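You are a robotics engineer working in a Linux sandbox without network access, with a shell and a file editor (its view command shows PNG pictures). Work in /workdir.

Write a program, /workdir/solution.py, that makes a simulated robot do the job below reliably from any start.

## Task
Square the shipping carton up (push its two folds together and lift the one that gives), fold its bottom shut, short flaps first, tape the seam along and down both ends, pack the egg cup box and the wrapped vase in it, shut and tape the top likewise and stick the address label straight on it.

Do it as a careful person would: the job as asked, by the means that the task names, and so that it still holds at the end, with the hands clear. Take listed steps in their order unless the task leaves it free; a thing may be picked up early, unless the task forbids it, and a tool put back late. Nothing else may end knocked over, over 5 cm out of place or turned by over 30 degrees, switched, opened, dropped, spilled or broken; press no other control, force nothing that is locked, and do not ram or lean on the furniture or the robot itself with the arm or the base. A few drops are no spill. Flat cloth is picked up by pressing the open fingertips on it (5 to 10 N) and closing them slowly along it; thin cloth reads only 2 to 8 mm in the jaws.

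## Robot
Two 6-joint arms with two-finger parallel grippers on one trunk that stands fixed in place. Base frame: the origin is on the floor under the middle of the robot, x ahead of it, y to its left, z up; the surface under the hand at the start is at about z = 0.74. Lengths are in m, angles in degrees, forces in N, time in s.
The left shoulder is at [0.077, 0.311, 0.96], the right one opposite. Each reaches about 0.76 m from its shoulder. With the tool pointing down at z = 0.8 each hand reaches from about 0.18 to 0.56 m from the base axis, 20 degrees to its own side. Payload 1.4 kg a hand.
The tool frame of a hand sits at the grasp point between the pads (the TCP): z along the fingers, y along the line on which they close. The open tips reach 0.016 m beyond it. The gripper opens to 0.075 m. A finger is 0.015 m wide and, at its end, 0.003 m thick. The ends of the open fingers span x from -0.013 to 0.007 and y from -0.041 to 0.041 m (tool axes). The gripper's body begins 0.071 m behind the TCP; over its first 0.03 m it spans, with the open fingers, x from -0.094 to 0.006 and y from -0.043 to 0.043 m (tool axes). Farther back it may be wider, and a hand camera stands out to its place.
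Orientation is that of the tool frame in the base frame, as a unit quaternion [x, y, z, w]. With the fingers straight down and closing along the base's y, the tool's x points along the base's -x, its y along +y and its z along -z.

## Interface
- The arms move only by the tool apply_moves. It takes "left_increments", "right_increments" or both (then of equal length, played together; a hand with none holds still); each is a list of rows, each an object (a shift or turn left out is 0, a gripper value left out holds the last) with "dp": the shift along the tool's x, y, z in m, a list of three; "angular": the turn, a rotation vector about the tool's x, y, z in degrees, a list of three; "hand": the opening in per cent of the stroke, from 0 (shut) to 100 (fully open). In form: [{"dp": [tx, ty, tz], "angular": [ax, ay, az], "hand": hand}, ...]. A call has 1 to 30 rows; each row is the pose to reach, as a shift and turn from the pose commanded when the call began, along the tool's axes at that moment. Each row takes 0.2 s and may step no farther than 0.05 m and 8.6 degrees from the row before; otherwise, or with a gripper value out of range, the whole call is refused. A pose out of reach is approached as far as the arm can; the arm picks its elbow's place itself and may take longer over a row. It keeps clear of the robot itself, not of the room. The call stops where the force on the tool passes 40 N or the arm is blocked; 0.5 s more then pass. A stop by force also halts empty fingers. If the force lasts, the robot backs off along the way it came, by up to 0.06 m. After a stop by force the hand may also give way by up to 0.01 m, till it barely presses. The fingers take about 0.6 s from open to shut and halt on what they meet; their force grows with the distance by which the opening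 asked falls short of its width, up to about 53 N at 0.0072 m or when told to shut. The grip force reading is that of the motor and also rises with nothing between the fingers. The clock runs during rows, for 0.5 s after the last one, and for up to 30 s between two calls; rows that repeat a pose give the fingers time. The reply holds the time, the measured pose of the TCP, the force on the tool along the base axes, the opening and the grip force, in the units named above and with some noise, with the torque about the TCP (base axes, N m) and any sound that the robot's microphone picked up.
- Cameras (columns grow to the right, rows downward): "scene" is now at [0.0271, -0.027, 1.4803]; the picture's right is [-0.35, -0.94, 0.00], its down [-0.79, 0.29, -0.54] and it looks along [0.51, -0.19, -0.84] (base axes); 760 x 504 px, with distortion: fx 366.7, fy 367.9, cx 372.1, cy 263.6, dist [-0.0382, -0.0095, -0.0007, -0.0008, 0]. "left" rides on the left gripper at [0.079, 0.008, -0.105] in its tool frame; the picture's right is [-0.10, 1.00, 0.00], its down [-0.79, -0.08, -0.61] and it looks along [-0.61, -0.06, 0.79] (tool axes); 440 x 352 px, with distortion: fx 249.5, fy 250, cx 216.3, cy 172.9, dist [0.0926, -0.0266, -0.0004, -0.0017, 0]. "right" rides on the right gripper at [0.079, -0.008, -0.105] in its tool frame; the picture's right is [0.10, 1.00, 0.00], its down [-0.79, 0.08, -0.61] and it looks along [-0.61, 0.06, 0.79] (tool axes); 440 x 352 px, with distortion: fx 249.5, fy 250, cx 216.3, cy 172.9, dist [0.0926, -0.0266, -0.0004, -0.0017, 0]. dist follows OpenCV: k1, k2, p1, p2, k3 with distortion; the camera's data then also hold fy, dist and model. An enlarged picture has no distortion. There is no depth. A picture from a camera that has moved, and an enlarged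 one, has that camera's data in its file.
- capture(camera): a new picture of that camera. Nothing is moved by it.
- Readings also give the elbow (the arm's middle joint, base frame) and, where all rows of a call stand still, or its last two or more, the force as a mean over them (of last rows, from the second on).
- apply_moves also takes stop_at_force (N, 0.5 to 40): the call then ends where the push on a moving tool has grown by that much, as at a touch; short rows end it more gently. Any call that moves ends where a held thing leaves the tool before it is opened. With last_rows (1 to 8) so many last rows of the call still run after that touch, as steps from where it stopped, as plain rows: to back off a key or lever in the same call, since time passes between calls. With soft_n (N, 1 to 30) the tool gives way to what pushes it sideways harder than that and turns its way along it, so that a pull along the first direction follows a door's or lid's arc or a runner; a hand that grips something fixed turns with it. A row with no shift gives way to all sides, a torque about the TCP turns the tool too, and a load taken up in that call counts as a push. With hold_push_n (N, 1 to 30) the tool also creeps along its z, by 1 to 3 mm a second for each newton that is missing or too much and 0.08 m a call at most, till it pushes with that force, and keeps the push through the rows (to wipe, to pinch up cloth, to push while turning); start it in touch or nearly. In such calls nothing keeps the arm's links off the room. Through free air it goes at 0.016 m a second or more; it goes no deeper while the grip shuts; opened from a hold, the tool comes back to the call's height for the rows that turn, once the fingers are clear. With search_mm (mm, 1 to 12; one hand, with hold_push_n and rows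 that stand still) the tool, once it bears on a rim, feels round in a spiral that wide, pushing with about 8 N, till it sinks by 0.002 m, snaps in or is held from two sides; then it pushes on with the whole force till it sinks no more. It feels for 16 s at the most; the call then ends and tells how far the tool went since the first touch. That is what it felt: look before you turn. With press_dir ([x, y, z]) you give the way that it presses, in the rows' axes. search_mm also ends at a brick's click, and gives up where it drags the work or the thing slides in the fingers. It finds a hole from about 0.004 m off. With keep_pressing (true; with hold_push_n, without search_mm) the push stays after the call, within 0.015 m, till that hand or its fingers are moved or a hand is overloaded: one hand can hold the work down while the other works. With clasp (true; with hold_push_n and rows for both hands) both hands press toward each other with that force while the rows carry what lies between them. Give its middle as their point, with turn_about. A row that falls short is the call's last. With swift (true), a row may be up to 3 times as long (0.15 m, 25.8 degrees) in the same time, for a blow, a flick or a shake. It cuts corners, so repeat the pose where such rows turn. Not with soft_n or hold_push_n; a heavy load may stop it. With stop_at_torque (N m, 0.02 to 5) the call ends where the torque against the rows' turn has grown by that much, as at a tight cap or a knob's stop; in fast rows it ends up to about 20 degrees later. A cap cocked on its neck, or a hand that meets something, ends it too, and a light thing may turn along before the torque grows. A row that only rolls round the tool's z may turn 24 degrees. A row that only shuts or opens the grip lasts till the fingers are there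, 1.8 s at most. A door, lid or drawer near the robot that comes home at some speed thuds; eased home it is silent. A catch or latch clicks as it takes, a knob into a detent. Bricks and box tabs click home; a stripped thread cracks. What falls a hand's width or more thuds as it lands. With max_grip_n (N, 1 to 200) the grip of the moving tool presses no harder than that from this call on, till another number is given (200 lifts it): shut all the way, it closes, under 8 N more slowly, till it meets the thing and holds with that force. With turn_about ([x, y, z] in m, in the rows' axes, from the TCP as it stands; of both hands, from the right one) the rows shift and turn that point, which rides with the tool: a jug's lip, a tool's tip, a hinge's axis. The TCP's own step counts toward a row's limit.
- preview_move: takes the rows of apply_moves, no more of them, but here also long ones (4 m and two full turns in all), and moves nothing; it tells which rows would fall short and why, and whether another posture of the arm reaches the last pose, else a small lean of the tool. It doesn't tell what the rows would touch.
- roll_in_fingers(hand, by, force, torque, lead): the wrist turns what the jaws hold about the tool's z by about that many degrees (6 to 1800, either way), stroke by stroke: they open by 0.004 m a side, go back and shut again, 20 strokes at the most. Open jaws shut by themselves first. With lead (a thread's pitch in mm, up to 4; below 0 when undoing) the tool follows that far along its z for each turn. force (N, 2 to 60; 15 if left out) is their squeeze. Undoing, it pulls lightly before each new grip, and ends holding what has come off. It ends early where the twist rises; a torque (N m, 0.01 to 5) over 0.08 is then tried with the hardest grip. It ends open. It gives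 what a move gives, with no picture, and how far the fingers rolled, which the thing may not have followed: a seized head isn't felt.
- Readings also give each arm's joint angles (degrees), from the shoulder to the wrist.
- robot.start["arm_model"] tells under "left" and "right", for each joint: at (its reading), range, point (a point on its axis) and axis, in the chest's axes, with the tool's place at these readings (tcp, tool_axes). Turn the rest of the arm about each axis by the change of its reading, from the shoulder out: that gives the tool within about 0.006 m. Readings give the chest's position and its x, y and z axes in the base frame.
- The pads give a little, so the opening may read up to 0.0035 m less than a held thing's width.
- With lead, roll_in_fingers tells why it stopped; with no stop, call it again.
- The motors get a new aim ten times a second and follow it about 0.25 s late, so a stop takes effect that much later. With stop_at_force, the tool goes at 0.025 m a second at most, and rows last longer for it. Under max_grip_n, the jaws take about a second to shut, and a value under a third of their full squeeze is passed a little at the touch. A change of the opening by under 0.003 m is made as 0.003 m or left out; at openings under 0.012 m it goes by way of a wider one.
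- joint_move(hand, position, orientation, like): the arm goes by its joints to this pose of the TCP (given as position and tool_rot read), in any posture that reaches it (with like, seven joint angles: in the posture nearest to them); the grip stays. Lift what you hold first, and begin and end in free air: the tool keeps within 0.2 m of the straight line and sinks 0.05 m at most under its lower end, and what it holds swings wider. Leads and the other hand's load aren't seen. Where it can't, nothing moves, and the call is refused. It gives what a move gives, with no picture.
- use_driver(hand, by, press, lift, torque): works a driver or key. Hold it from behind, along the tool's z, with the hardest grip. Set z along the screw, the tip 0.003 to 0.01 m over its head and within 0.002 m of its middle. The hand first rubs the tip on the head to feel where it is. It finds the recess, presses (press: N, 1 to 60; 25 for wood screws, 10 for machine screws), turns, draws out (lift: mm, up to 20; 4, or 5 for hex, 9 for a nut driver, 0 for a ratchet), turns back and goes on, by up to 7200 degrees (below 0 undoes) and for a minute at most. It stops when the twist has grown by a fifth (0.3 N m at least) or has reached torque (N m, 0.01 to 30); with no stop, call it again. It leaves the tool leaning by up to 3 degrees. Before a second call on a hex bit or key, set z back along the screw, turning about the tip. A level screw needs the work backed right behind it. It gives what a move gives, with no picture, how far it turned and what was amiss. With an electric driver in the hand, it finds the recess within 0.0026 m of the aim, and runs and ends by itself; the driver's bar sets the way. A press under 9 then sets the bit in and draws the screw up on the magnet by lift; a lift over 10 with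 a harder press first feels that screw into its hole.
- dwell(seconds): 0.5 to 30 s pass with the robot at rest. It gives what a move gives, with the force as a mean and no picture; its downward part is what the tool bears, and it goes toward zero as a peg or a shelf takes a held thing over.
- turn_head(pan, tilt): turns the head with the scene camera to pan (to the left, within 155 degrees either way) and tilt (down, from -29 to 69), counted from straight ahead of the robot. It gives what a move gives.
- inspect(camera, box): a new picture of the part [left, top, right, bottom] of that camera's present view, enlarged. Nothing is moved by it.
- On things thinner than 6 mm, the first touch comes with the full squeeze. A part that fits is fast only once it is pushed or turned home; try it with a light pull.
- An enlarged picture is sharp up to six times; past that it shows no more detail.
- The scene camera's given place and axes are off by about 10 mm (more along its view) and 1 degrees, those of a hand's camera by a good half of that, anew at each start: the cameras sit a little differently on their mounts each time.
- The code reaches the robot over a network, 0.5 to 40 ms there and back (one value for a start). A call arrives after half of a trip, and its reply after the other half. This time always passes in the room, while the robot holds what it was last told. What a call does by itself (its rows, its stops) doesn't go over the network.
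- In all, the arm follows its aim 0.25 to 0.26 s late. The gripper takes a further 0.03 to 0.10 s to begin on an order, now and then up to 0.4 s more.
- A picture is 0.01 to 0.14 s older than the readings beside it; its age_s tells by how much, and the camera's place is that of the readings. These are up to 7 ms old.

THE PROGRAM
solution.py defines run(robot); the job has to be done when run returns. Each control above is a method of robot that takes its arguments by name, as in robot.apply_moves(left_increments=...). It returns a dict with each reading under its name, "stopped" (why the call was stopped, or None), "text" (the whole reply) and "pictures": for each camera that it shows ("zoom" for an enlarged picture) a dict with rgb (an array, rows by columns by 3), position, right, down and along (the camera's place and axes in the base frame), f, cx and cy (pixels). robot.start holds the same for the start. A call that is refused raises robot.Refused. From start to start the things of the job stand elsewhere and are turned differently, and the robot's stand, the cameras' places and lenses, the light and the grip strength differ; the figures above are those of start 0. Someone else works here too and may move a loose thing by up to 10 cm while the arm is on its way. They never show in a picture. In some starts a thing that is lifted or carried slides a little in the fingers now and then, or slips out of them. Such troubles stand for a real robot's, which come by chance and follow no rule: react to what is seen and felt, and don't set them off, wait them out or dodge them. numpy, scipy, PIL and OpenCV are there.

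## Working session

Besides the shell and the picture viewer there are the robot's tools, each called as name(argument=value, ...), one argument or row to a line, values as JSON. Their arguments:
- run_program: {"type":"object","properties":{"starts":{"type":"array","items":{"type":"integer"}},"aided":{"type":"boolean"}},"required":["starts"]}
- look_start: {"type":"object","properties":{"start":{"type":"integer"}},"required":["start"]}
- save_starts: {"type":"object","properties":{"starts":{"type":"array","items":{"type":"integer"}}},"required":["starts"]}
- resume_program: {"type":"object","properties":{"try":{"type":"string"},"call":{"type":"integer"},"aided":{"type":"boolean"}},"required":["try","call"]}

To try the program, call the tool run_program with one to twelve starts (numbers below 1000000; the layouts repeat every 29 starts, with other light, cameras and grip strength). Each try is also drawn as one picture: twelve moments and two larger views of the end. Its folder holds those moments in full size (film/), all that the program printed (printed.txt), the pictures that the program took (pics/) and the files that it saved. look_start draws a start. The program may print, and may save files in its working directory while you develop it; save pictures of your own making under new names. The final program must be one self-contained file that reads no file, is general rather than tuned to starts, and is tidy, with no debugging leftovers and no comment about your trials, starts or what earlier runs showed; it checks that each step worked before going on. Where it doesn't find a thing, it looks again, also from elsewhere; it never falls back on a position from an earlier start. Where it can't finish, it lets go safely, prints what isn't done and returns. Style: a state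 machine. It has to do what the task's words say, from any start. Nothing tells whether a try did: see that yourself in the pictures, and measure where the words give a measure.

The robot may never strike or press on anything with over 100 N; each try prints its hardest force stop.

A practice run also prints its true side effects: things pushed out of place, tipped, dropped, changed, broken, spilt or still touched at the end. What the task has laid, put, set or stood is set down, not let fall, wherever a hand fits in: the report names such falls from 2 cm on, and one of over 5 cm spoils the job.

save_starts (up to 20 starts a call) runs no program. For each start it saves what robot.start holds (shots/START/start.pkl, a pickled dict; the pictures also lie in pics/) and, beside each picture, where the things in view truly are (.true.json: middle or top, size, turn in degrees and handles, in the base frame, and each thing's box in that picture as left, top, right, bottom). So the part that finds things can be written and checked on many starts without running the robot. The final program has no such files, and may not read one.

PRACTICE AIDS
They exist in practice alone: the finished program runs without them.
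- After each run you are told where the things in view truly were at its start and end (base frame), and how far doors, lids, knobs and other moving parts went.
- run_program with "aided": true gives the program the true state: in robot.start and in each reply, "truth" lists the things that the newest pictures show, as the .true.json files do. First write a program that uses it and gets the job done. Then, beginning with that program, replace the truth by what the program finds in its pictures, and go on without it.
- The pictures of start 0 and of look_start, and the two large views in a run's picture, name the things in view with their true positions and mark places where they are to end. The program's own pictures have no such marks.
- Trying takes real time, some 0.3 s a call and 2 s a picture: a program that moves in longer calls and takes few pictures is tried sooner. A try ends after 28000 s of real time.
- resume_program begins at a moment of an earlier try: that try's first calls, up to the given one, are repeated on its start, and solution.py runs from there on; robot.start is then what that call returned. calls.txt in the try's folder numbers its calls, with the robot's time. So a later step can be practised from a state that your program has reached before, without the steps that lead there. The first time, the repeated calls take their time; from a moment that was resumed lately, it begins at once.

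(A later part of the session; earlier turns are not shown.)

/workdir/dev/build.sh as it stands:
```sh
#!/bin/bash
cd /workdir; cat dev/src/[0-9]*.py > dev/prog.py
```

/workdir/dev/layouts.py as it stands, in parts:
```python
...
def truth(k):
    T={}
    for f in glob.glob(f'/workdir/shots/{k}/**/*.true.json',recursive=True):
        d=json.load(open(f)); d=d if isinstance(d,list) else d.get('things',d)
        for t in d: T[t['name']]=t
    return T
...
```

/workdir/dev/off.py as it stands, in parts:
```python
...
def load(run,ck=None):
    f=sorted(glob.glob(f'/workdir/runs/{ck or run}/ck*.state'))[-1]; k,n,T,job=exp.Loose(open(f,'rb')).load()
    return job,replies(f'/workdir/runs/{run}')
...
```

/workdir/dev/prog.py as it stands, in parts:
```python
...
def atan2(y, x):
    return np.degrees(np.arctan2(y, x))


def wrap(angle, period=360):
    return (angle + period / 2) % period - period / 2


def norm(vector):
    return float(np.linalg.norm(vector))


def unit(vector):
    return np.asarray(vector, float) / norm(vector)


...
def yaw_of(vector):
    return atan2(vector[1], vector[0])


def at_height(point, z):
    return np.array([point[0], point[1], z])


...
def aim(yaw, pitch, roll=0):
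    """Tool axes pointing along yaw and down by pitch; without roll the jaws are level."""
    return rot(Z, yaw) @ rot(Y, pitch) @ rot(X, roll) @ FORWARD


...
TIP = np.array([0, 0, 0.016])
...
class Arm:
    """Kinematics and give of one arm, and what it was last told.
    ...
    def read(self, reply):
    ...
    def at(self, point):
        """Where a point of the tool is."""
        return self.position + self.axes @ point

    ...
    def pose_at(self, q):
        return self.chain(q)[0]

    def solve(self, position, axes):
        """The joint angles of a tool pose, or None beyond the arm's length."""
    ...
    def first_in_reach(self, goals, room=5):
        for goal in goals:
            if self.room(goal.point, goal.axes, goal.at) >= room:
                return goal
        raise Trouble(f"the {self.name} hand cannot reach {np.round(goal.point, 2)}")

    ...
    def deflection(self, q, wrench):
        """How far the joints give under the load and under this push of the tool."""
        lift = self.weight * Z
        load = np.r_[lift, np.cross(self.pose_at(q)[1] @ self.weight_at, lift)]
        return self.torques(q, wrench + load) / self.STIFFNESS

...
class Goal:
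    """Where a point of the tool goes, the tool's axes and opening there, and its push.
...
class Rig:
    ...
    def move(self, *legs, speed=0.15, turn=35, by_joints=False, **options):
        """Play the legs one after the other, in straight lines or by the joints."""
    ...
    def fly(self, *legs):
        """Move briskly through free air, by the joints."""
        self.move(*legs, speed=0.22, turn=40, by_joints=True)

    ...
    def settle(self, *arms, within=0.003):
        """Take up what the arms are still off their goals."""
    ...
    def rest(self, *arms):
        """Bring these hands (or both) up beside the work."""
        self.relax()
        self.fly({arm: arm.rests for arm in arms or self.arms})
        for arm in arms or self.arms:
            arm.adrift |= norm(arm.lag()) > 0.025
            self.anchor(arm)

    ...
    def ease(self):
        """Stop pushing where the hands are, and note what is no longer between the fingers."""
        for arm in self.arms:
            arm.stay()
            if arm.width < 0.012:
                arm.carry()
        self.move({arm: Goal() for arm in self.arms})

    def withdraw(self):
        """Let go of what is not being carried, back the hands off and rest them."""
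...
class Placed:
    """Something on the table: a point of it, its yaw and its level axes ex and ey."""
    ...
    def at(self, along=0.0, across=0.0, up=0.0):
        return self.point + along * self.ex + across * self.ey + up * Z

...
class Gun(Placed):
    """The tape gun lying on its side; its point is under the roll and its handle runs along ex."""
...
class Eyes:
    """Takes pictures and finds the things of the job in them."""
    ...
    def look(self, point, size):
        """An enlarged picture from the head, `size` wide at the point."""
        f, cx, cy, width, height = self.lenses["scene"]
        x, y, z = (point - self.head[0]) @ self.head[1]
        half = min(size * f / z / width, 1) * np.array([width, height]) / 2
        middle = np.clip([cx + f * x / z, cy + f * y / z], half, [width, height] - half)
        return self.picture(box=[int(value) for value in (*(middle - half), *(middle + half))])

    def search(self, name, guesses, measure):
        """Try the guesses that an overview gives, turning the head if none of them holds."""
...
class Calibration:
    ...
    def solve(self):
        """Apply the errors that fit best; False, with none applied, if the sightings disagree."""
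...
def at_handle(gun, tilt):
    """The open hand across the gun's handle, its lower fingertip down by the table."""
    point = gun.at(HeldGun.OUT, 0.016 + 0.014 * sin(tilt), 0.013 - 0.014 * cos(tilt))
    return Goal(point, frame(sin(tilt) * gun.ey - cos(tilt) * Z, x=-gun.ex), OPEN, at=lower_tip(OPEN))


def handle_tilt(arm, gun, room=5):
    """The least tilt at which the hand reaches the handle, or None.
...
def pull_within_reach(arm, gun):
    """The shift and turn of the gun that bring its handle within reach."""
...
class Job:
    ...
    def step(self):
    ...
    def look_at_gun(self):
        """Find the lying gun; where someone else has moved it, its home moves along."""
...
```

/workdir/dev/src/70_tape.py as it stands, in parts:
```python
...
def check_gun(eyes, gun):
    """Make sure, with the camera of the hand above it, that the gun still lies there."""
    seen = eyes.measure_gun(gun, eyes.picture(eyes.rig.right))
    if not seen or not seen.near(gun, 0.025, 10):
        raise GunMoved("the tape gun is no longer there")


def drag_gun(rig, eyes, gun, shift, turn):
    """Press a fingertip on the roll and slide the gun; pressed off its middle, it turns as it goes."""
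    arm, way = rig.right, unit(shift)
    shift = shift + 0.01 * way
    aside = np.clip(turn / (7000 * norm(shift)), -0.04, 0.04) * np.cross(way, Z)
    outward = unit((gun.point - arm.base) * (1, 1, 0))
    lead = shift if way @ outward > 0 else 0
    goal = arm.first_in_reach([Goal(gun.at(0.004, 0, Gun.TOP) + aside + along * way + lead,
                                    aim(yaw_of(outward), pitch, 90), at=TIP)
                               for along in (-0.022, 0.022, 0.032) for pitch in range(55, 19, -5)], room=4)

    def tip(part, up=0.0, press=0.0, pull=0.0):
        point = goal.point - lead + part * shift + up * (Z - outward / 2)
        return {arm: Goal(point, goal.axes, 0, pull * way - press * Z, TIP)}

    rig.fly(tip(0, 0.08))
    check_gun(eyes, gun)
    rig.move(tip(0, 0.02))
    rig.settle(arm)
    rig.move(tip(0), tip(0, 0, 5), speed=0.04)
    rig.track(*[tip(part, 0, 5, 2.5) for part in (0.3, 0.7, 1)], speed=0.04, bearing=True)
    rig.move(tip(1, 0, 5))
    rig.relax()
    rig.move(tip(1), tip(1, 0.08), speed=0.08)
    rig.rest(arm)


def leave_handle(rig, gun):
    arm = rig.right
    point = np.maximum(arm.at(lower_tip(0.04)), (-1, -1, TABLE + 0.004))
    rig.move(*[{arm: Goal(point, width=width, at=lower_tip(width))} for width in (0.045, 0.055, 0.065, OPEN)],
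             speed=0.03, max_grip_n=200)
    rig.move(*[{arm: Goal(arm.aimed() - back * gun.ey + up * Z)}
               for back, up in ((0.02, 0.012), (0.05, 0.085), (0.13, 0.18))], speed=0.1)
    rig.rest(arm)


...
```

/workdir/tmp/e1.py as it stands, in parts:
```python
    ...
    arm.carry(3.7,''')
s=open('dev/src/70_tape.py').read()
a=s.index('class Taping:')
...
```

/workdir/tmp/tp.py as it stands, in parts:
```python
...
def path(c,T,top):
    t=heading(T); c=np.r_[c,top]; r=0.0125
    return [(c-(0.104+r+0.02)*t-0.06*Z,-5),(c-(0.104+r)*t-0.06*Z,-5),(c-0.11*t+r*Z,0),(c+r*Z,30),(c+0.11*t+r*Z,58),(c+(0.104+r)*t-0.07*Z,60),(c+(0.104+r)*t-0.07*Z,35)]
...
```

View /workdir/tmp/c.png

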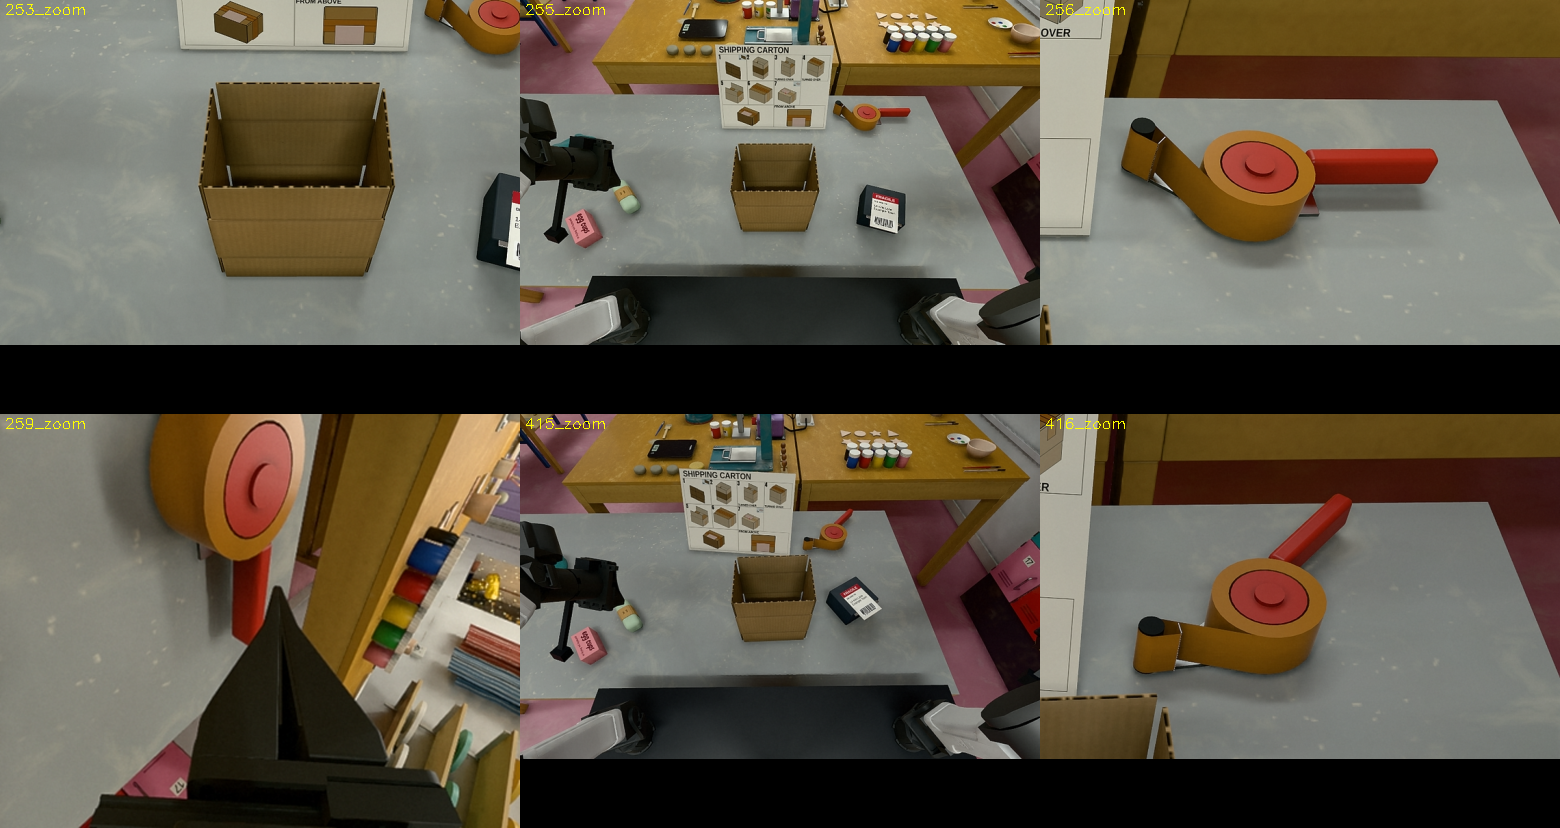

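```bash
cd /workdir; cat dev/layouts.py | head -30; cat > tmp/reach.py <<'E'
import sys; sys.path.insert(0,'/workdir/dev')
from prog import *
from layouts import truth
a=Arm('right')
for pitch in (15,18,20,25,30,35,40,50):
    o=[]
    for room in (4,1):
        r=max(r for r in np.arange(0.5,0.8,0.001) if a.room(at_height(a.base+r*X,0.794),aim(0,pitch,90),TIP)>=room); o.append(r)
    ax=aim(0,pitch,90); q=a.solve(at_height(a.base+o[0]*X,0.794)-ax@TIP,ax)
    def give(f):
        d=a.deflection(q,np.r_[f,np.cross(ax@TIP,f)]); return 1000*norm(a.pose_at(q+d)[0]-a.pose_at(q)[0])
    print(pitch,np.round(o,3),q.round(),[round(give(np.array(f,float))) for f in((0,0,-5),(-2.5,0,-5),(2.5,0,-5),(0,0,-7),(-3,0,-7))])
for k in range(29):
    t=truth(k).get('red tape gun')
    if not t: print(k,None); continue
    yaw=wrap(t['yaw']+180); p=Placed(*t['centre'][:2],yaw).at(-0.035,-0.009); g=Gun(*p[:2],yaw)
    print(k,p[:2].round(3),round(yaw),'com radial %.3f'%norm((g.at(0.016,0.008)-a.base)[:2]),handle_tilt(a,g), '' if handle_tilt(a,g) else [np.round(x,2) for x in pull_within_reach(a,g)])
E
python3 tmp/reach.py
```

```text
import sys,json,glob; sys.path.insert(0,'/workdir/dev')
from prog import *
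def truth(k):
    T={}
    for f in glob.glob(f'/workdir/shots/{k}/**/*.true.json',recursive=True):
        d=json.load(open(f)); d=d if isinstance(d,list) else d.get('things',d)
        for t in d: T[t['name']]=t
    return T
if __name__=='__main__':
  L=Arm('left')
  for k in range(29):
    T=truth(k); out=[]
    for w in(EGG_BOX,VASE):
        t=T.get(w.name)
        if not t: out.append('   none'); continue
        c=np.array(t['centre']); best=None
        for tilt in sorted(range(-44,45,4),key=abs):
            for lam in range(0,46,5):
                for yaw in(t['yaw'],t['yaw']+180):
                    M=rot(heading(yaw),tilt)@aim(yaw,90-lam)
                    for off in(0,0.02,-0.02):
                        p=c+off*heading(yaw)+0.008*Z
                        if min(L.room(p,M),L.room(p+0.03*Z-0.03*M[:,2],M))>=4 and not best: best=(tilt,lam,off)
            if best: break
        out.append(f"{c[0]:.2f},{c[1]:.2f} r{norm((c-L.base)[:2]):.2f} rel{wrap(t['yaw']-yaw_of(c-L.base),180):4.0f} {best}")
    f=T.get('label feeder'); i=T.get('shipping carton inside')
    print(k,' | '.join(out),'| feeder',f and (np.round(f['centre'][:2],2).tolist(),round(f['yaw'])),'flat',i and (np.round(i['top'][:2],2).tolist(),round(i['yaw'])))
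15 [0.767 0.769] [ -4.  93.  30. -18.   4.  89.] [79, 89, 69, 111, 123]
18 [0.765 0.767] [ -4.  91.  31. -14.   4.  89.] [78, 89, 67, 109, 122]
20 [0.764 0.766] [ -4.  91.  30. -11.   4.  89.] [78, 89, 66, 109, 122]
25 [0.758 0.76 ] [-4. 88. 31. -4.  4. 88.] [76, 88, 63, 106, 121]
30 [0.75  0.751] [-4. 86. 30.  4.  4. 88.] [73, 87, 59, 102, 118]
35 [0.739 0.74 ] [-4. 84. 30. 11.  3. 88.] [70, 84, 55, 97, 115]
40 [0.725 0.727] [-4. 82. 31. 17.  3. 87.] [66, 81, 50, 92, 110]
50 [0.693 0.694] [-4. 78. 30. 31.  3. 87.] [57, 74, 41, 80, 100]
0 [ 0.571 -0.385] -66 com radial 0.533 None [array([-0.02,  0.  ,  0.  ]), np.float64(-5.6)]
1 None
2 None
3 None
4 [ 0.681 -0.265] -83 com radial 0.631 None [array([-0.03, -0.  ,  0.  ]), np.float64(-8.4)]
5 None
6 None
7 None
8 None
9 None
10 None
11 None
12 None
13 None
14 None
15 [ 0.546 -0.386] -78 com radial 0.507 31 
16 None
17 None
18 None
19 [ 0.656 -0.4  ] -107 com radial 0.610 31 
20 None
21 None
22 None
23 None
24 None
25 None
26 None
27 None
28 None
```

```bash
cd /workdir; cat > dev/guns.py <<'E'
import sys,glob,json,re,pickle,os; sys.path.insert(0,'/workdir/dev')
from prog import *
def guns():
    if os.path.exists('/workdir/tmp/guns.pkl'): return {k:Gun(*v) for k,v in pickle.load(open('/workdir/tmp/guns.pkl','rb')).items()}
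    G={}
    for f in sorted(glob.glob('/workdir/runs/*/pics/*.true.json'))+glob.glob('/workdir/shots/*/pics/*.true.json'):
        k=int(re.search(r'(?:start|shots/)(\d+)',f)[1])%29
        if k in G: continue
        d=json.load(open(f)); d=d if isinstance(d,list) else d.get('things',d)
        for t in d:
            if t['name']=='red tape gun' and t['centre'][2]<0.78:
                yaw=wrap(t['yaw']+180); G[k]=(*Placed(*t['centre'][:2],yaw).at(-0.035,-0.009)[:2],yaw)
    pickle.dump(G,open('/workdir/tmp/guns.pkl','wb')); return guns()
if __name__=='__main__':
    a=Arm('right')
    for k,g in sorted(guns().items()):
        print(k,g.point[:2].round(3),round(g.yaw),'com radial %.3f'%norm((g.at(0.016,0.008)-a.base)[:2]),handle_tilt(a,g),[round(a.room(h.point,h.axes,h.at)) for h in [at_handle(g,33)]], '' if handle_tilt(a,g) else [np.round(x,2).tolist() for x in pull_within_reach(a,g)])
E
python3 dev/guns.py; ls runs/006_start* -d | wc -l; ls runs/006_start1/ runs/006_start1/pics
```

```text
12
runs/006_start1/:
calls.txt
film
film.png
pics
printed.txt
solution.py
truth.json

runs/006_start1/pics:
000_left.json
000_left.png
000_right.json
000_right.png
000_scene.json
000_scene.png
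004_scene.json
004_scene.png
005_zoom.json
005_zoom.png
006_zoom.json
006_zoom.pngTraceback (most recent call last):
  File "/workdir/dev/guns.py", line 16, in <module>
    for k,g in sorted(guns().items()):
                      ~~~~^^
  File "/workdir/dev/guns.py", line 4, in guns
    if os.path.exists('/workdir/tmp/guns.pkl'): return {k:Gun(*v) for k,v in pickle.load(open('/workdir/tmp/guns.pkl','rb')).items()}
                                                          ~~~^^^^
TypeError: Gun.__init__() missing 1 required positional argument: 'yaw'
```

```bash
cd /workdir; rm tmp/guns.pkl; python3 -c "
import json; d=json.load(open('runs/006_start1/truth.json')); print(type(d), d.keys() if isinstance(d,dict) else len(d)); print(str(d)[:600])"; ls runs/*/truth.json | wc -l; cat runs/*/truth.json | grep -o '"red tape gun"' | wc -l
```

```text
<class 'dict'> dict_keys(['egg cup box', 'shipping carton inside', 'wrapped vase', 'address label', 'shipping carton back bottom flap', 'shipping carton left bottom flap', 'shipping carton front bottom flap', 'shipping carton back wall', 'shipping carton left wall', 'label feeder', 'shipping carton back top flap', 'shipping carton front top flap', 'shipping carton left top flap'])
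{'egg cup box': {'name': 'egg cup box', 'centre': [0.329, 0.2, 0.763], 'size': [0.1, 0.054, 0.046], 'yaw': 35.0, 'tilt': 0, 'foot_top_z': [0.74, 0.786]}, 'shipping carton inside': {'name': 'shipping carton inside', 'top': [0.465, 0.061, 0.813], 'size': [0.188, 0.128], 'yaw': -89.0}, 'wrapped vase': {'name': 'wrapped vase', 'centre': [0.553, 0.219, 0.762], 'size': [0.125, 0.046, 0.044], 'yaw': -168.0, 'tilt': 0, 'foot_top_z': [0.74, 0.784]}, 'address label': {'name': 'address label', 'centre': [0.431, -0.307, 0.815], 'size': [0.076, 0.114, 0.0], 'yaw': -94.0, 'tilt': 0, 'foot_top_z': [0.814, 0.
12
4
```

```bash
cd /workdir; python3 - <<'E'
import sys,re; sys.path.insert(0,'dev'); from ed import sub
s=open('dev/src/70_tape.py').read()
old=s[s.index('def drag_gun'):s.index('def leave_handle')]
sub('70',old,'''def drag_gun(rig, eyes, gun, shift, turn, hard=7):
    """Press a fingertip on the roll and slide the gun one stroke along this shift.

    Pressed over its centre of mass it goes straight; pressed beside that, it turns as it goes.
    """
    arm, way, far = rig.right, unit(shift), max(norm(shift), 0.03)
    stroke, outward = (min(far, 0.06) + 0.005) * way, unit((gun.point - arm.base) * (1, 1, 0))
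    spot = gun.at(0.019, 0.009, Gun.TOP) + np.clip(turn / (27000 * far), -0.016, 0.016) * np.cross(way, Z)
    lead = stroke if way @ outward > 0 else 0
    goal = arm.first_in_reach([Goal(spot - nearer * outward + lead, aim(yaw_of(outward), pitch, 90), at=TIP)
                               for nearer in (0, 0.006, 0.012, 0.024, 0.04) for pitch in range(55, 19, -5)], room=3)

    def tip(part, up=0.0, press=0.0, pull=0.0):
        point = goal.point - lead + part * stroke + up * (Z - outward / 2)
        return {arm: Goal(point, goal.axes, 0, pull * way - press * Z, TIP)}

    rig.fly(tip(0, 0.08))
    check_gun(eyes, gun)
    rig.move(tip(0, 0.02))
    rig.settle(arm, within=0.004)
    rig.move(tip(0), tip(0, 0, 5), speed=0.04)
    rig.move(tip(0.15, 0, hard, 3), tip(0.9, 0, hard, 3), tip(1, 0, 5), speed=0.04)
    rig.move(tip(1), tip(1, 0.08), speed=0.08)
    rig.rest(arm)


''')
E
sh dev/build.sh
cat > dev/drag.py <<'E'
job.step()
hard=[5,7,6,7,5,7,6,7,7,7,7]
def show(tag): t=T['red tape gun']; print(tag,t['centre'],t['yaw'],t['tilt'])
def drag(*a):
    h=hard.pop(0); n=px.n
    try: drag_gun(rig,eyes,job.gun,*a,hard=h)
    except Trouble as e: print(e); rig.ease(); rig.withdraw()
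    g=job.gun; job.look_at_gun(); print(n,h,'want',(a[0][:2]*1000).round(),round(a[1]),'got',((job.gun.at(0.019,0.009)-g.at(0.019,0.009))[:2]*1000).round(),round(job.gun.yaw-g.yaw))
job.look_at_gun(); show('home')
for _ in range(4):
    if handle_tilt(rig.right,job.gun): break
    drag(*pull_within_reach(rig.right,job.gun))
show('near')
for _ in range(4):
    gun,home=job.gun,job.gun_home
    if norm(gun.centre-home.centre)<0.02 and abs(wrap(gun.yaw-home.yaw))<15: break
    drag(home.centre-gun.centre,wrap(home.yaw-gun.yaw))
show('back'); px.turn_head(pan=150,tilt=-20); px.capture(camera='scene')
E
echo '{"snap":{"drag_gun":["hand",0.35,"red tape gun"]},"script":"drag.py"}' > dev/cfg.json; cat dev/t.sh
```

```text
t () 
{ 
    sed 's/bb=90 //; s/fb=90 //; s/lb=89 //; s/rb=89 //' runs/$1/trace.txt | awk -v a=$2 -v b=$3 '{n=($1=="=="?$3:$1)} n>=a && n<=b' | cut -c1-${4:-190}
}
```

run_program(
  starts=[20,14,22,26],
  aided=true,
)

```text
start 20: the program ran to its end; ended at 167 s after 152 calls; force stops 0; side effects: none; picture: runs/124_start20/film.png
truly, at the start (base frame, m): egg cup box middle [0.542, 0.18, 0.763], turned -159.0 degrees; shipping carton inside top [0.429, -0.027, 0.813], turned -101.0 degrees; wrapped vase middle [0.675, 0.145, 0.762], turned -114.0 degrees; address label middle [0.356, -0.326, 0.815], turned -106.0 degrees; shipping carton back bottom flap middle [0.362, -0.157, 0.751], turned to 0.0 degrees (shut 90.0, open 0.0); label feeder middle [0.381, -0.333, 0.777], turned -106.0 degrees; shipping carton back wall middle [0.45, -0.173, 0.751], turned to 178.0 degrees (shut 90.0, open 0.0); shipping carton front bottom flap middle [0.388, -0.019, 0.742], turned to 0.0 degrees (shut 90.0, open 0.0); shipping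 carton left bottom flap middle [0.398, 0.009, 0.748], turned to 0.0 degrees (shut 90.0, open 0.0); shipping carton back top flap middle [0.537, -0.19, 0.751], turned to 0.0 degrees (shut 90.0, open 0.0); shipping carton left wall middle [0.481, -0.006, 0.748], turned to 2.0 degrees (shut 90.0, open 0.0); shipping carton front top flap middle [0.563, -0.052, 0.742], turned to 0.0 degrees (shut 90.0, open 0.0); shipping carton left top flap middle [0.565, -0.022, 0.748], turned to 0.0 degrees (shut 90.0, open 0.0)
truly, at the end (base frame, m): egg cup box middle [0.542, 0.18, 0.763], turned -159.0 degrees; wrapped vase middle [0.675, 0.145, 0.762], turned -114.0 degrees; address label middle [0.356, -0.326, 0.815], turned -106.0 degrees; label feeder middle [0.381, -0.333, 0.777], turned -106.0 degrees; shipping carton back bottom flap middle [0.362, -0.157, 0.751], turned to 0.0 degrees (shut 90.0, open 0.0); shipping carton back wall middle [0.45, -0.173, 0.751], turned to 178.0 degrees (shut 90.0, open 0.0); shipping carton back top flap middle [0.537, -0.19, 0.751], turned to 0.0 degrees (shut 90.0, open 0.0); shipping carton left bottom flap middle [0.398, 0.009, 0.748], turned to 0.0 degrees (shut 90.0, open 0.0)
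truly, parts that move: shipping carton back bottom flap turns from 90 (shut) to 0 (open) degrees: 0 at the start, 0 to 0 on the way, 0 at the end; shipping carton back wall turns from 90 (shut) to 0 (open) degrees: 178 at the start, 178 to 178 on the way, 178 at the end; shipping carton front bottom flap turns from 90 (shut) to 0 (open) degrees: 0 at the start, 0 to 0 on the way, 0 at the end; shipping carton left bottom flap turns from 90 (shut) to 0 (open) degrees: 0 at the start, 0 to 0 on the way, 0 at the end; shipping carton back top flap turns from 90 (shut) to 0 (open) degrees: 0 at the start, 0 to 0 on the way, 0 at the end; shipping carton left wall turns from 90 (shut) to 0 (open) degrees: 2 at the start, 2 to 2 on the way, 2 at the end; shipping carton front top flap turns from 90 (shut) to 0 (open) degrees: 0 at the start, 0 to 0 on the way, 0 at the end; shipping carton left top flap turns from 90 (shut) to 0 (open) degrees: 0 at the start, 0 to 0 on the way, 0 at the end
home [0.818, -0.408, 0.769] 92.0 0
the move was stopped: stopped in row 5 (right hand): the arm was blocked (hand on something outside); the commanded pose is now the measured one
41 5 want [-70.   6.] -13 got [-6. -1.] -2
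64 7 want [-70.   6.] -10 got [-12.   3.] 0
83 6 want [-70.   6.] -10 got [-11.   2.] -1
102 7 want [-70.   6.] -9 got [-3.  1.] 0
near [0.786, -0.403, 0.769] 89.0 0
the move was stopped: stopped in row 6 (right hand): the arm was blocked (hand on something outside); the commanded pose is now the measured one
123 5 want [33. -5.] 3 got [17. -3.] 3
back [0.803, -0.405, 0.769] 92.0 0

start 14: the program ran to its end; ended at 158 s after 144 calls; force stops 0; side effects: none; picture: runs/124_start14/film.png
truly, at the start (base frame, m): egg cup box middle [0.427, 0.344, 0.763], turned -148.0 degrees; shipping carton inside top [0.408, 0.143, 0.813], turned -129.0 degrees; wrapped vase middle [0.58, 0.31, 0.762], turned -15.0 degrees; address label middle [0.432, -0.286, 0.815], turned -58.0 degrees; shipping carton right wall middle [0.337, -0.019, 0.744], turned to 2.0 degrees (shut 90.0, open 0.0); shipping carton back wall middle [0.356, 0.005, 0.751], turned to 178.0 degrees (shut 90.0, open 0.0); shipping carton right bottom flap middle [0.271, 0.035, 0.744], turned to -0.0 degrees (shut 90.0, open 0.0); shipping carton back bottom flap middle [0.287, 0.061, 0.751], turned to 0.0 degrees (shut 90.0, open 0.0); shipping carton left bottom flap middle [0.398, 0.19, 0.748], turned to 0.0 degrees (shut 90.0, open 0.0); shipping carton front bottom flap middle [0.376, 0.169, 0.742], turned to 0.0 degrees (shut 90.0, open 0.0); shipping carton back top flap middle [0.425, -0.052, 0.751], turned to 0.0 degrees (shut 90.0, open 0.0); shipping carton left wall middle [0.464, 0.136, 0.748], turned to 2.0 degrees (shut 90.0, open 0.0); shipping carton front top flap middle [0.513, 0.057, 0.742], turned to 0.0 degrees (shut 90.0, open 0.0); label feeder middle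 [0.455, -0.273, 0.777], turned -58.0 degrees; shipping carton left top flap middle [0.529, 0.082, 0.748], turned to 0.0 degrees (shut 90.0, open 0.0)
truly, at the end (base frame, m): egg cup box middle [0.427, 0.344, 0.763], turned -148.0 degrees; wrapped vase middle [0.58, 0.31, 0.762], turned -15.0 degrees; address label middle [0.432, -0.286, 0.815], turned -58.0 degrees; label feeder middle [0.455, -0.273, 0.777], turned -58.0 degrees; shipping carton right top flap middle [0.403, -0.073, 0.744], turned to -0.0 degrees (shut 90.0, open 0.0); shipping carton back top flap middle [0.425, -0.052, 0.751], turned to 0.0 degrees (shut 90.0, open 0.0); shipping carton back wall middle [0.356, 0.005, 0.751], turned to 178.0 degrees (shut 90.0, open 0.0)
truly, parts that move: shipping carton right wall turns from 90 (shut) to 0 (open) degrees: 2 at the start, 2 to 2 on the way, 2 at the end; shipping carton back wall turns from 90 (shut) to 0 (open) degrees: 178 at the start, 178 to 178 on the way, 178 at the end; shipping carton right bottom flap turns from 90 (shut) to 0 (open) degrees: -0 at the start, -0 to -0 on the way, -0 at the end; shipping carton back bottom flap turns from 90 (shut) to 0 (open) degrees: 0 at the start, 0 to 0 on the way, 0 at the end; shipping carton left bottom flap turns from 90 (shut) to 0 (open) degrees: 0 at the start, 0 to 0 on the way, 0 at the end; shipping carton front bottom flap turns from 90 (shut) to 0 (open) degrees: 0 at the start, 0 to 0 on the way, 0 at the end; shipping carton back top flap turns from 90 (shut) to 0 (open) degrees: 0 at the start, 0 to 0 on the way, 0 at the end; shipping carton left wall turns from 90 (shut) to 0 (open) degrees: 2 at the start, 2 to 2 on the way, 2 at the end
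home [0.804, -0.289, 0.769] 117.0 0
41 5 want [-70.  -3.] -20 got [-17.  -1.] -5
60 7 want [-70.  -3.] -20 got [-43.   2.] -6
83 6 want [-60.  -3.] -17 got [-47.  -1.] -17
near [0.689, -0.293, 0.769] 90.0 0
100 7 want [115.   2.] 27 got [59. -0.] 11
119 5 want [53.  2.] 16 got [44. -1.] 17
back [0.8, -0.29, 0.769] 117.0 0

start 22: the program ran to its end; ended at 176 s after 165 calls; force stops 0; side effects: none; picture: runs/124_start22/film.png
truly, at the start (base frame, m): shipping carton middle [0.437, -0.061, 0.742], turned 23.0 degrees; egg cup box middle [0.514, 0.186, 0.763], turned -20.0 degrees; shipping carton inside top [0.456, -0.105, 0.813], turned 23.0 degrees; wrapped vase middle [0.637, 0.316, 0.762], turned -45.0 degrees; address label middle [0.481, -0.292, 0.815], turned -92.0 degrees; shipping carton left wall middle [0.41, -0.073, 0.748], turned to 2.0 degrees (shut 90.0, open 0.0); shipping carton left bottom flap middle [0.443, -0.151, 0.748], turned to 0.0 degrees (shut 90.0, open 0.0); shipping carton left top flap middle [0.377, 0.006, 0.748], turned to 0.0 degrees (shut 90.0, open 0.0); shipping carton front bottom flap middle [0.472, -0.143, 0.742], turned to 0.0 degrees (shut 90.0, open 0.0); shipping carton front top flap middle [0.403, 0.021, 0.742], turned to 0.0 degrees (shut 90.0, open 0.0); label feeder middle [0.507, -0.293, 0.777], turned -92.0 degrees; shipping carton back top flap middle [0.532, 0.075, 0.751], turned to 0.0 degrees (shut 90.0, open 0.0); shipping carton back wall middle [0.567, -0.007, 0.751], turned to 178.0 degrees (shut 90.0, open 0.0); shipping carton back bottom flap middle [0.601, -0.089, 0.751], turned to 0.0 degrees (shut 90.0, open 0.0)
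truly, at the end (base frame, m): shipping carton middle [0.437, -0.061, 0.742], turned 23.0 degrees; egg cup box middle [0.514, 0.186, 0.763], turned -20.0 degrees; shipping carton inside top [0.456, -0.105, 0.813], turned 23.0 degrees; wrapped vase middle [0.637, 0.316, 0.762], turned -45.0 degrees; address label middle [0.481, -0.292, 0.815], turned -92.0 degrees; label feeder middle [0.507, -0.293, 0.777], turned -92.0 degrees; shipping carton left bottom flap middle [0.443, -0.151, 0.748], turned to 0.0 degrees (shut 90.0, open 0.0); shipping carton front bottom flap middle [0.472, -0.143, 0.742], turned to 0.0 degrees (shut 90.0, open 0.0); shipping carton left wall middle [0.41, -0.073, 0.748], turned to 2.0 degrees (shut 90.0, open 0.0); shipping carton left top flap middle [0.377, 0.006, 0.748], turned to 0.0 degrees (shut 90.0, open 0.0)
truly, parts that move: shipping carton left wall turns from 90 (shut) to 0 (open) degrees: 2 at the start, 2 to 2 on the way, 2 at the end; shipping carton left bottom flap turns from 90 (shut) to 0 (open) degrees: 0 at the start, 0 to 0 on the way, 0 at the end; shipping carton left top flap turns from 90 (shut) to 0 (open) degrees: 0 at the start, 0 to 0 on the way, 0 at the end; shipping carton front bottom flap turns from 90 (shut) to 0 (open) degrees: 0 at the start, 0 to 0 on the way, 0 at the end; shipping carton front top flap turns from 90 (shut) to 0 (open) degrees: 0 at the start, 0 to 0 on the way, 0 at the end; shipping carton back top flap turns from 90 (shut) to 0 (open) degrees: 0 at the start, 0 to 0 on the way, 0 at the end; shipping carton back wall turns from 90 (shut) to 0 (open) degrees: 178 at the start, 178 to 178 on the way, 178 at the end; shipping carton back bottom flap turns from 90 (shut) to 0 (open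) degrees: 0 at the start, 0 to 0 on the way, 0 at the end
home [0.792, -0.355, 0.769] 95.0 0
41 5 want [-70.   2.] -11 got [-10.   1.] 0
60 7 want [-70.   2.] -11 got [-33.   5.] 0
81 6 want [-70.   1.] -11 got [-53.   7.] 0
100 7 want [-30.   0.] -8 got [-15.   1.] -3
near [0.679, -0.34, 0.769] 92.0 0
121 5 want [112. -14.] 4 got [64. -7.] 4
140 7 want [47. -7.] 0 got [47. -5.] 0
back [0.792, -0.353, 0.769] 95.0 0

start 26: the program ran to its end; ended at 175 s after 163 calls; force stops 0; side effects: none; picture: runs/124_start26/film.png
truly, at the start (base frame, m): shipping carton middle [0.5, 0.148, 0.742], turned -67.0 degrees; egg cup box middle [0.506, 0.341, 0.763], turned 75.0 degrees; shipping carton inside top [0.457, 0.13, 0.813], turned -67.0 degrees; wrapped vase middle [0.688, 0.342, 0.762], turned -55.0 degrees; address label middle [0.489, -0.226, 0.815], turned -92.0 degrees; shipping carton left bottom flap middle [0.41, 0.143, 0.748], turned to 0.0 degrees (shut 90.0, open 0.0); shipping carton left wall middle [0.489, 0.176, 0.748], turned to 2.0 degrees (shut 90.0, open 0.0); shipping carton front bottom flap middle [0.419, 0.113, 0.742], turned to 0.0 degrees (shut 90.0, open 0.0); shipping carton back bottom flap middle [0.473, -0.016, 0.751], turned to 0.0 degrees (shut 90.0, open 0.0); shipping carton left top flap middle [0.567, 0.209, 0.748], turned to 0.0 degrees (shut 90.0, open 0.0); shipping carton right bottom flap middle [0.488, -0.042, 0.744], turned to -0.0 degrees (shut 90.0, open 0.0); shipping carton front top flap middle [0.582, 0.182, 0.742], turned to 0.0 degrees (shut 90.0, open 0.0); label feeder middle [0.515, -0.227, 0.777], turned -92.0 degrees; shipping carton back wall middle [0.555, 0.019, 0.751], turned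 to 178.0 degrees (shut 90.0, open 0.0); shipping carton back top flap middle [0.637, 0.054, 0.751], turned to 0.0 degrees (shut 90.0, open 0.0)
truly, at the end (base frame, m): shipping carton middle [0.5, 0.148, 0.742], turned -67.0 degrees; egg cup box middle [0.506, 0.341, 0.763], turned 75.0 degrees; wrapped vase middle [0.688, 0.342, 0.762], turned -55.0 degrees; address label middle [0.489, -0.226, 0.815], turned -92.0 degrees; label feeder middle [0.515, -0.227, 0.777], turned -92.0 degrees; shipping carton right bottom flap middle [0.488, -0.042, 0.744], turned to -0.0 degrees (shut 90.0, open 0.0)
truly, parts that move: shipping carton left bottom flap turns from 90 (shut) to 0 (open) degrees: 0 at the start, 0 to 0 on the way, 0 at the end; shipping carton left wall turns from 90 (shut) to 0 (open) degrees: 2 at the start, 2 to 2 on the way, 2 at the end; shipping carton front bottom flap turns from 90 (shut) to 0 (open) degrees: 0 at the start, 0 to 0 on the way, 0 at the end; shipping carton back bottom flap turns from 90 (shut) to 0 (open) degrees: 0 at the start, 0 to 0 on the way, 0 at the end; shipping carton left top flap turns from 90 (shut) to 0 (open) degrees: 0 at the start, 0 to 0 on the way, 0 at the end; shipping carton right bottom flap turns from 90 (shut) to 0 (open) degrees: -0 at the start, -0 to -0 on the way, -0 at the end; shipping carton front top flap turns from 90 (shut) to 0 (open) degrees: 0 at the start, 0 to 0 on the way, 0 at the end; shipping carton back wall turns from 90 (shut) to 0 (open) degrees: 178 at the start, 178 to 178 on the way, 178 at the end
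home [0.787, -0.256, 0.769] 75.0 0
41 5 want [-70.  -8.] 0 got [-15.  -6.] -6
58 7 want [-70.  -8.] 0 got [-51.   2.] -2
near [0.717, -0.259, 0.769] 68.0 0
75 6 want [69.  3.] 7 got [22.  2.] 0
98 7 want [47.  1.] 7 got [10.  1.] 0
119 5 want [37.  0.] 7 got [10.  1.] 1
142 7 want [27. -1.] 7 got [8. 1.] 0
back [0.767, -0.255, 0.769] 68.0 0
```

```bash
cd /workdir; for s in 20 26; do echo "-- $s"; grep -E 'drag_gun' runs/124_start$s/trace.txt | sed -e 's/ | r / /' -e 's/w0\.[0-9] :: .* red t/ /' -e 's/drag_gun://' | awk '{print}' | grep -vE ' 17(6[0-9]|7[0-1]) ' | head -0; grep -E 'drag_gun' runs/124_start$s/trace.txt | sed -e 's/ | r / /' -e 's/w0\.[0-9] ::.* red t/ /' -e 's/drag_gun://' | awk '$3 ~ /0\.(79|80|78|74)[0-9]?\]/' | cut -c1-110; done; ls runs/124_start20/s*.png | head -20 | tr '\n' ' '
```

```text
-- 20
51 1775 [0.805,-0.393,0.797] d[0,0,0] r0 F[2,0,0]   [0.818, -0.408, 0.769] 92/0
72 1775 [0.804,-0.392,0.794] d[-1,0,0] r0 F[-4,0,7]   [0.813, -0.408, 0.769] 90/0
74 1776 [0.741,-0.385,0.79] d[1,3,-4] r0 F[3,0,3]   [0.795, -0.406, 0.772] 90/9
91 1775 [0.798,-0.39,0.794] d[-1,0,0] r1 F[-5,1,7]   [0.8, -0.406, 0.769] 90/0
93 1776 [0.735,-0.381,0.791] d[1,3,-3] r0 F[4,-1,4]   [0.784, -0.403, 0.772] 89/9
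112 1775 [0.787,-0.387,0.794] d[-1,-1,0] r0 F[-5,1,7]   [0.789, -0.403, 0.769] 89/0
114 1776 [0.722,-0.378,0.789] d[-1,4,-5] r1 F[2,-1,3]   [0.78, -0.402, 0.772] 89/9
127 1773 [0.747,-0.384,0.808] d[-4,-2,-6] r1 F[-4,1,2]   [0.786, -0.403, 0.769] 89/0
135 1775 [0.76,-0.384,0.794] d[-1,-1,0] r1 F[-4,1,6]   [0.786, -0.403, 0.769] 89/0
137 1776 [0.8,-0.394,0.797] d[0,0,0] r0 F[2,0,0]   [0.805, -0.405, 0.769] 92/0
-- 26
47 1775 [0.788,-0.243,0.793] d[1,-4,-1] r1 F[-3,-1,5]   [0.787, -0.256, 0.769] 75/0
49 1776 [0.724,-0.244,0.792] d[1,2,-2] r0 F[4,1,3]   [0.765, -0.259, 0.772] 70/9
64 1775 [0.773,-0.25,0.793] d[1,-5,-1] r1 F[-1,1,5]   [0.77, -0.26, 0.769] 69/0
66 1776 [0.709,-0.252,0.795] d[2,-1,1] r1 F[2,0,4]   [0.718, -0.259, 0.769] 68/0
79 1773 [0.708,-0.252,0.809] d[-3,-4,-5] r1 F[-3,0,1]   [0.717, -0.259, 0.769] 68/0
87 1775 [0.719,-0.246,0.794] d[-2,1,0] r1 F[-1,1,5]   [0.718, -0.259, 0.769] 68/0
89 1776 [0.785,-0.247,0.793] d[-1,-3,-1] r1 F[-3,0,5]   [0.739, -0.258, 0.769] 68/0
108 1775 [0.745,-0.247,0.793] d[3,0,-1] r1 F[-1,0,6]   [0.739, -0.257, 0.769] 68/0
131 1775 [0.754,-0.248,0.793] d[2,0,-1] r0 F[-3,0,5]   [0.749, -0.256, 0.769] 68/0
150 1775 [0.764,-0.246,0.794] d[2,1,0] r0 F[1,-1,5]   [0.76, -0.255, 0.769] 68/0
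runs/124_start20/s043_drag_gun1771.png runs/124_start20/s046_drag_gun1773.png runs/124_start20/s048_drag_gun1774.png runs/124_start20/s050_drag_gun1774.png runs/124_start20/s052_drag_gun1775.png runs/124_start20/s066_drag_gun1771.png runs/124_start20/s069_drag_gun1773.png runs/124_start20/s071_drag_gun1774.png runs/124_start20/s073_drag_gun1775.png runs/124_start20/s075_drag_gun1776.png runs/124_start20/s077_drag_gun1777.png runs/124_start20/s079_drag_gun1778.png runs/124_start20/s085_drag_gun1771.png runs/124_start20/s088_drag_gun1773.png runs/124_start20/s090_drag_gun1774.png runs/124_start20/s092_drag_gun1775.png runs/124_start20/s094_drag_gun1776.png runs/124_start20/s096_drag_gun1777.png runs/124_start20/s098_drag_gun1778.png runs/124_start20/s104_drag_gun1771.png 
```

```bash
cd /workdir; cat > dev/drag.py <<'E'
job.step(); arm=rig.right
def tg():
    Eyes.look(eyes,np.array([0.75,-0.33,0.77]),0.4); t=T['red tape gun']; yaw=wrap(t['yaw']+180); return Gun(*Placed(*t['centre'][:2],yaw).at(-0.035,-0.009)[:2],yaw),t['tilt']
def trial(u,v,ang,far,P,pull,steps=1,roll=90,P0=4.5):
    g,_=tg(); out=unit((g.point-arm.base)*(1,1,0)); way=rot(Z,ang)@out; lead=far*way if way@out>0 else 0
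    goal=arm.first_in_reach([Goal(g.at(u,v,Gun.TOP)-n*out+lead,aim(yaw_of(out),p,roll),at=TIP) for n in np.arange(0,0.05,0.003) for p in range(55,19,-5)],room=2)
    def tip(part,up=0,press=0,pull=0): return {arm:Goal(goal.point-lead+part*far*way+up*(Z-out/2),goal.axes,0,pull*way-press*Z,TIP)}
    def say():
        h,tilt=tg(); d=arm.at(TIP)-h.point; return f"[{1000*(h.at(.019,.009)-g.at(.019,.009))@way:.0f} t{tilt} y{h.yaw-g.yaw:.0f} u{1000*d@h.ex:.0f} v{1000*d@h.ey:.0f} z{1000*d[2]:.0f}]"
    s=f"{px.n} a{ang} {far*1000:.0f}mm P{P} r{roll} p{atan2(-goal.axes[2,2],norm(goal.axes[:2,2])):.0f} "
    try:
        rig.fly(tip(0,0.05)); rig.move(tip(0,0.015)); rig.settle(arm,within=0.004)
        rig.move(tip(0),tip(0,0,P0),speed=0.04); s+=say()
        if steps>1:
            for k in range(1,steps+1): rig.move(tip(k/steps,0,P,pull),speed=0.04); s+=say()
        elif far>0.002:
            rig.move(tip(0.1,0,P),tip(0.2,0,P,pull),tip(0.9,0,P,pull),tip(1,0,P0),speed=0.04); s+=say()
        rig.move(tip(1),tip(1,0.05),speed=0.08)
    except Trouble as e: s+=str(e)[22:70]; rig.ease(); rig.withdraw()
    print(s)
far=tg()[0].point[0]>0.79
if far:
    trial(.019,.02,180,0.03,4.5,2.5,5)
    trial(.019,.02,180,0.04,11,5)
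    trial(.019,.02,125,0.04,9,4)
    trial(.019,.02,180,0.04,11,5,roll=112)
    trial(.019,.03,180,0.04,9,4)
    trial(.019,.03,180,0.04,9,4)
    trial(0,0,180,0.001,4.5,0)
else:
    trial(0,0,180,0.001,4.5,0)
    trial(.019,.028,180,0.04,4.5,2.5,5)
    trial(.019,.028,180,0.05,9,4)
    trial(.019,-.015,0,0.04,6,3,5)
    trial(.019,-.015,0,0.05,10,5)
    trial(.019,0,180,0.05,11,5)
    trial(.019,0.005,0,0.05,11,5)
px.turn_head(pan=150,tilt=-20); px.capture(camera='scene')
E
echo '{"snap":{},"script":"drag.py"}' > dev/cfg.json
```

```text
(no output)
```

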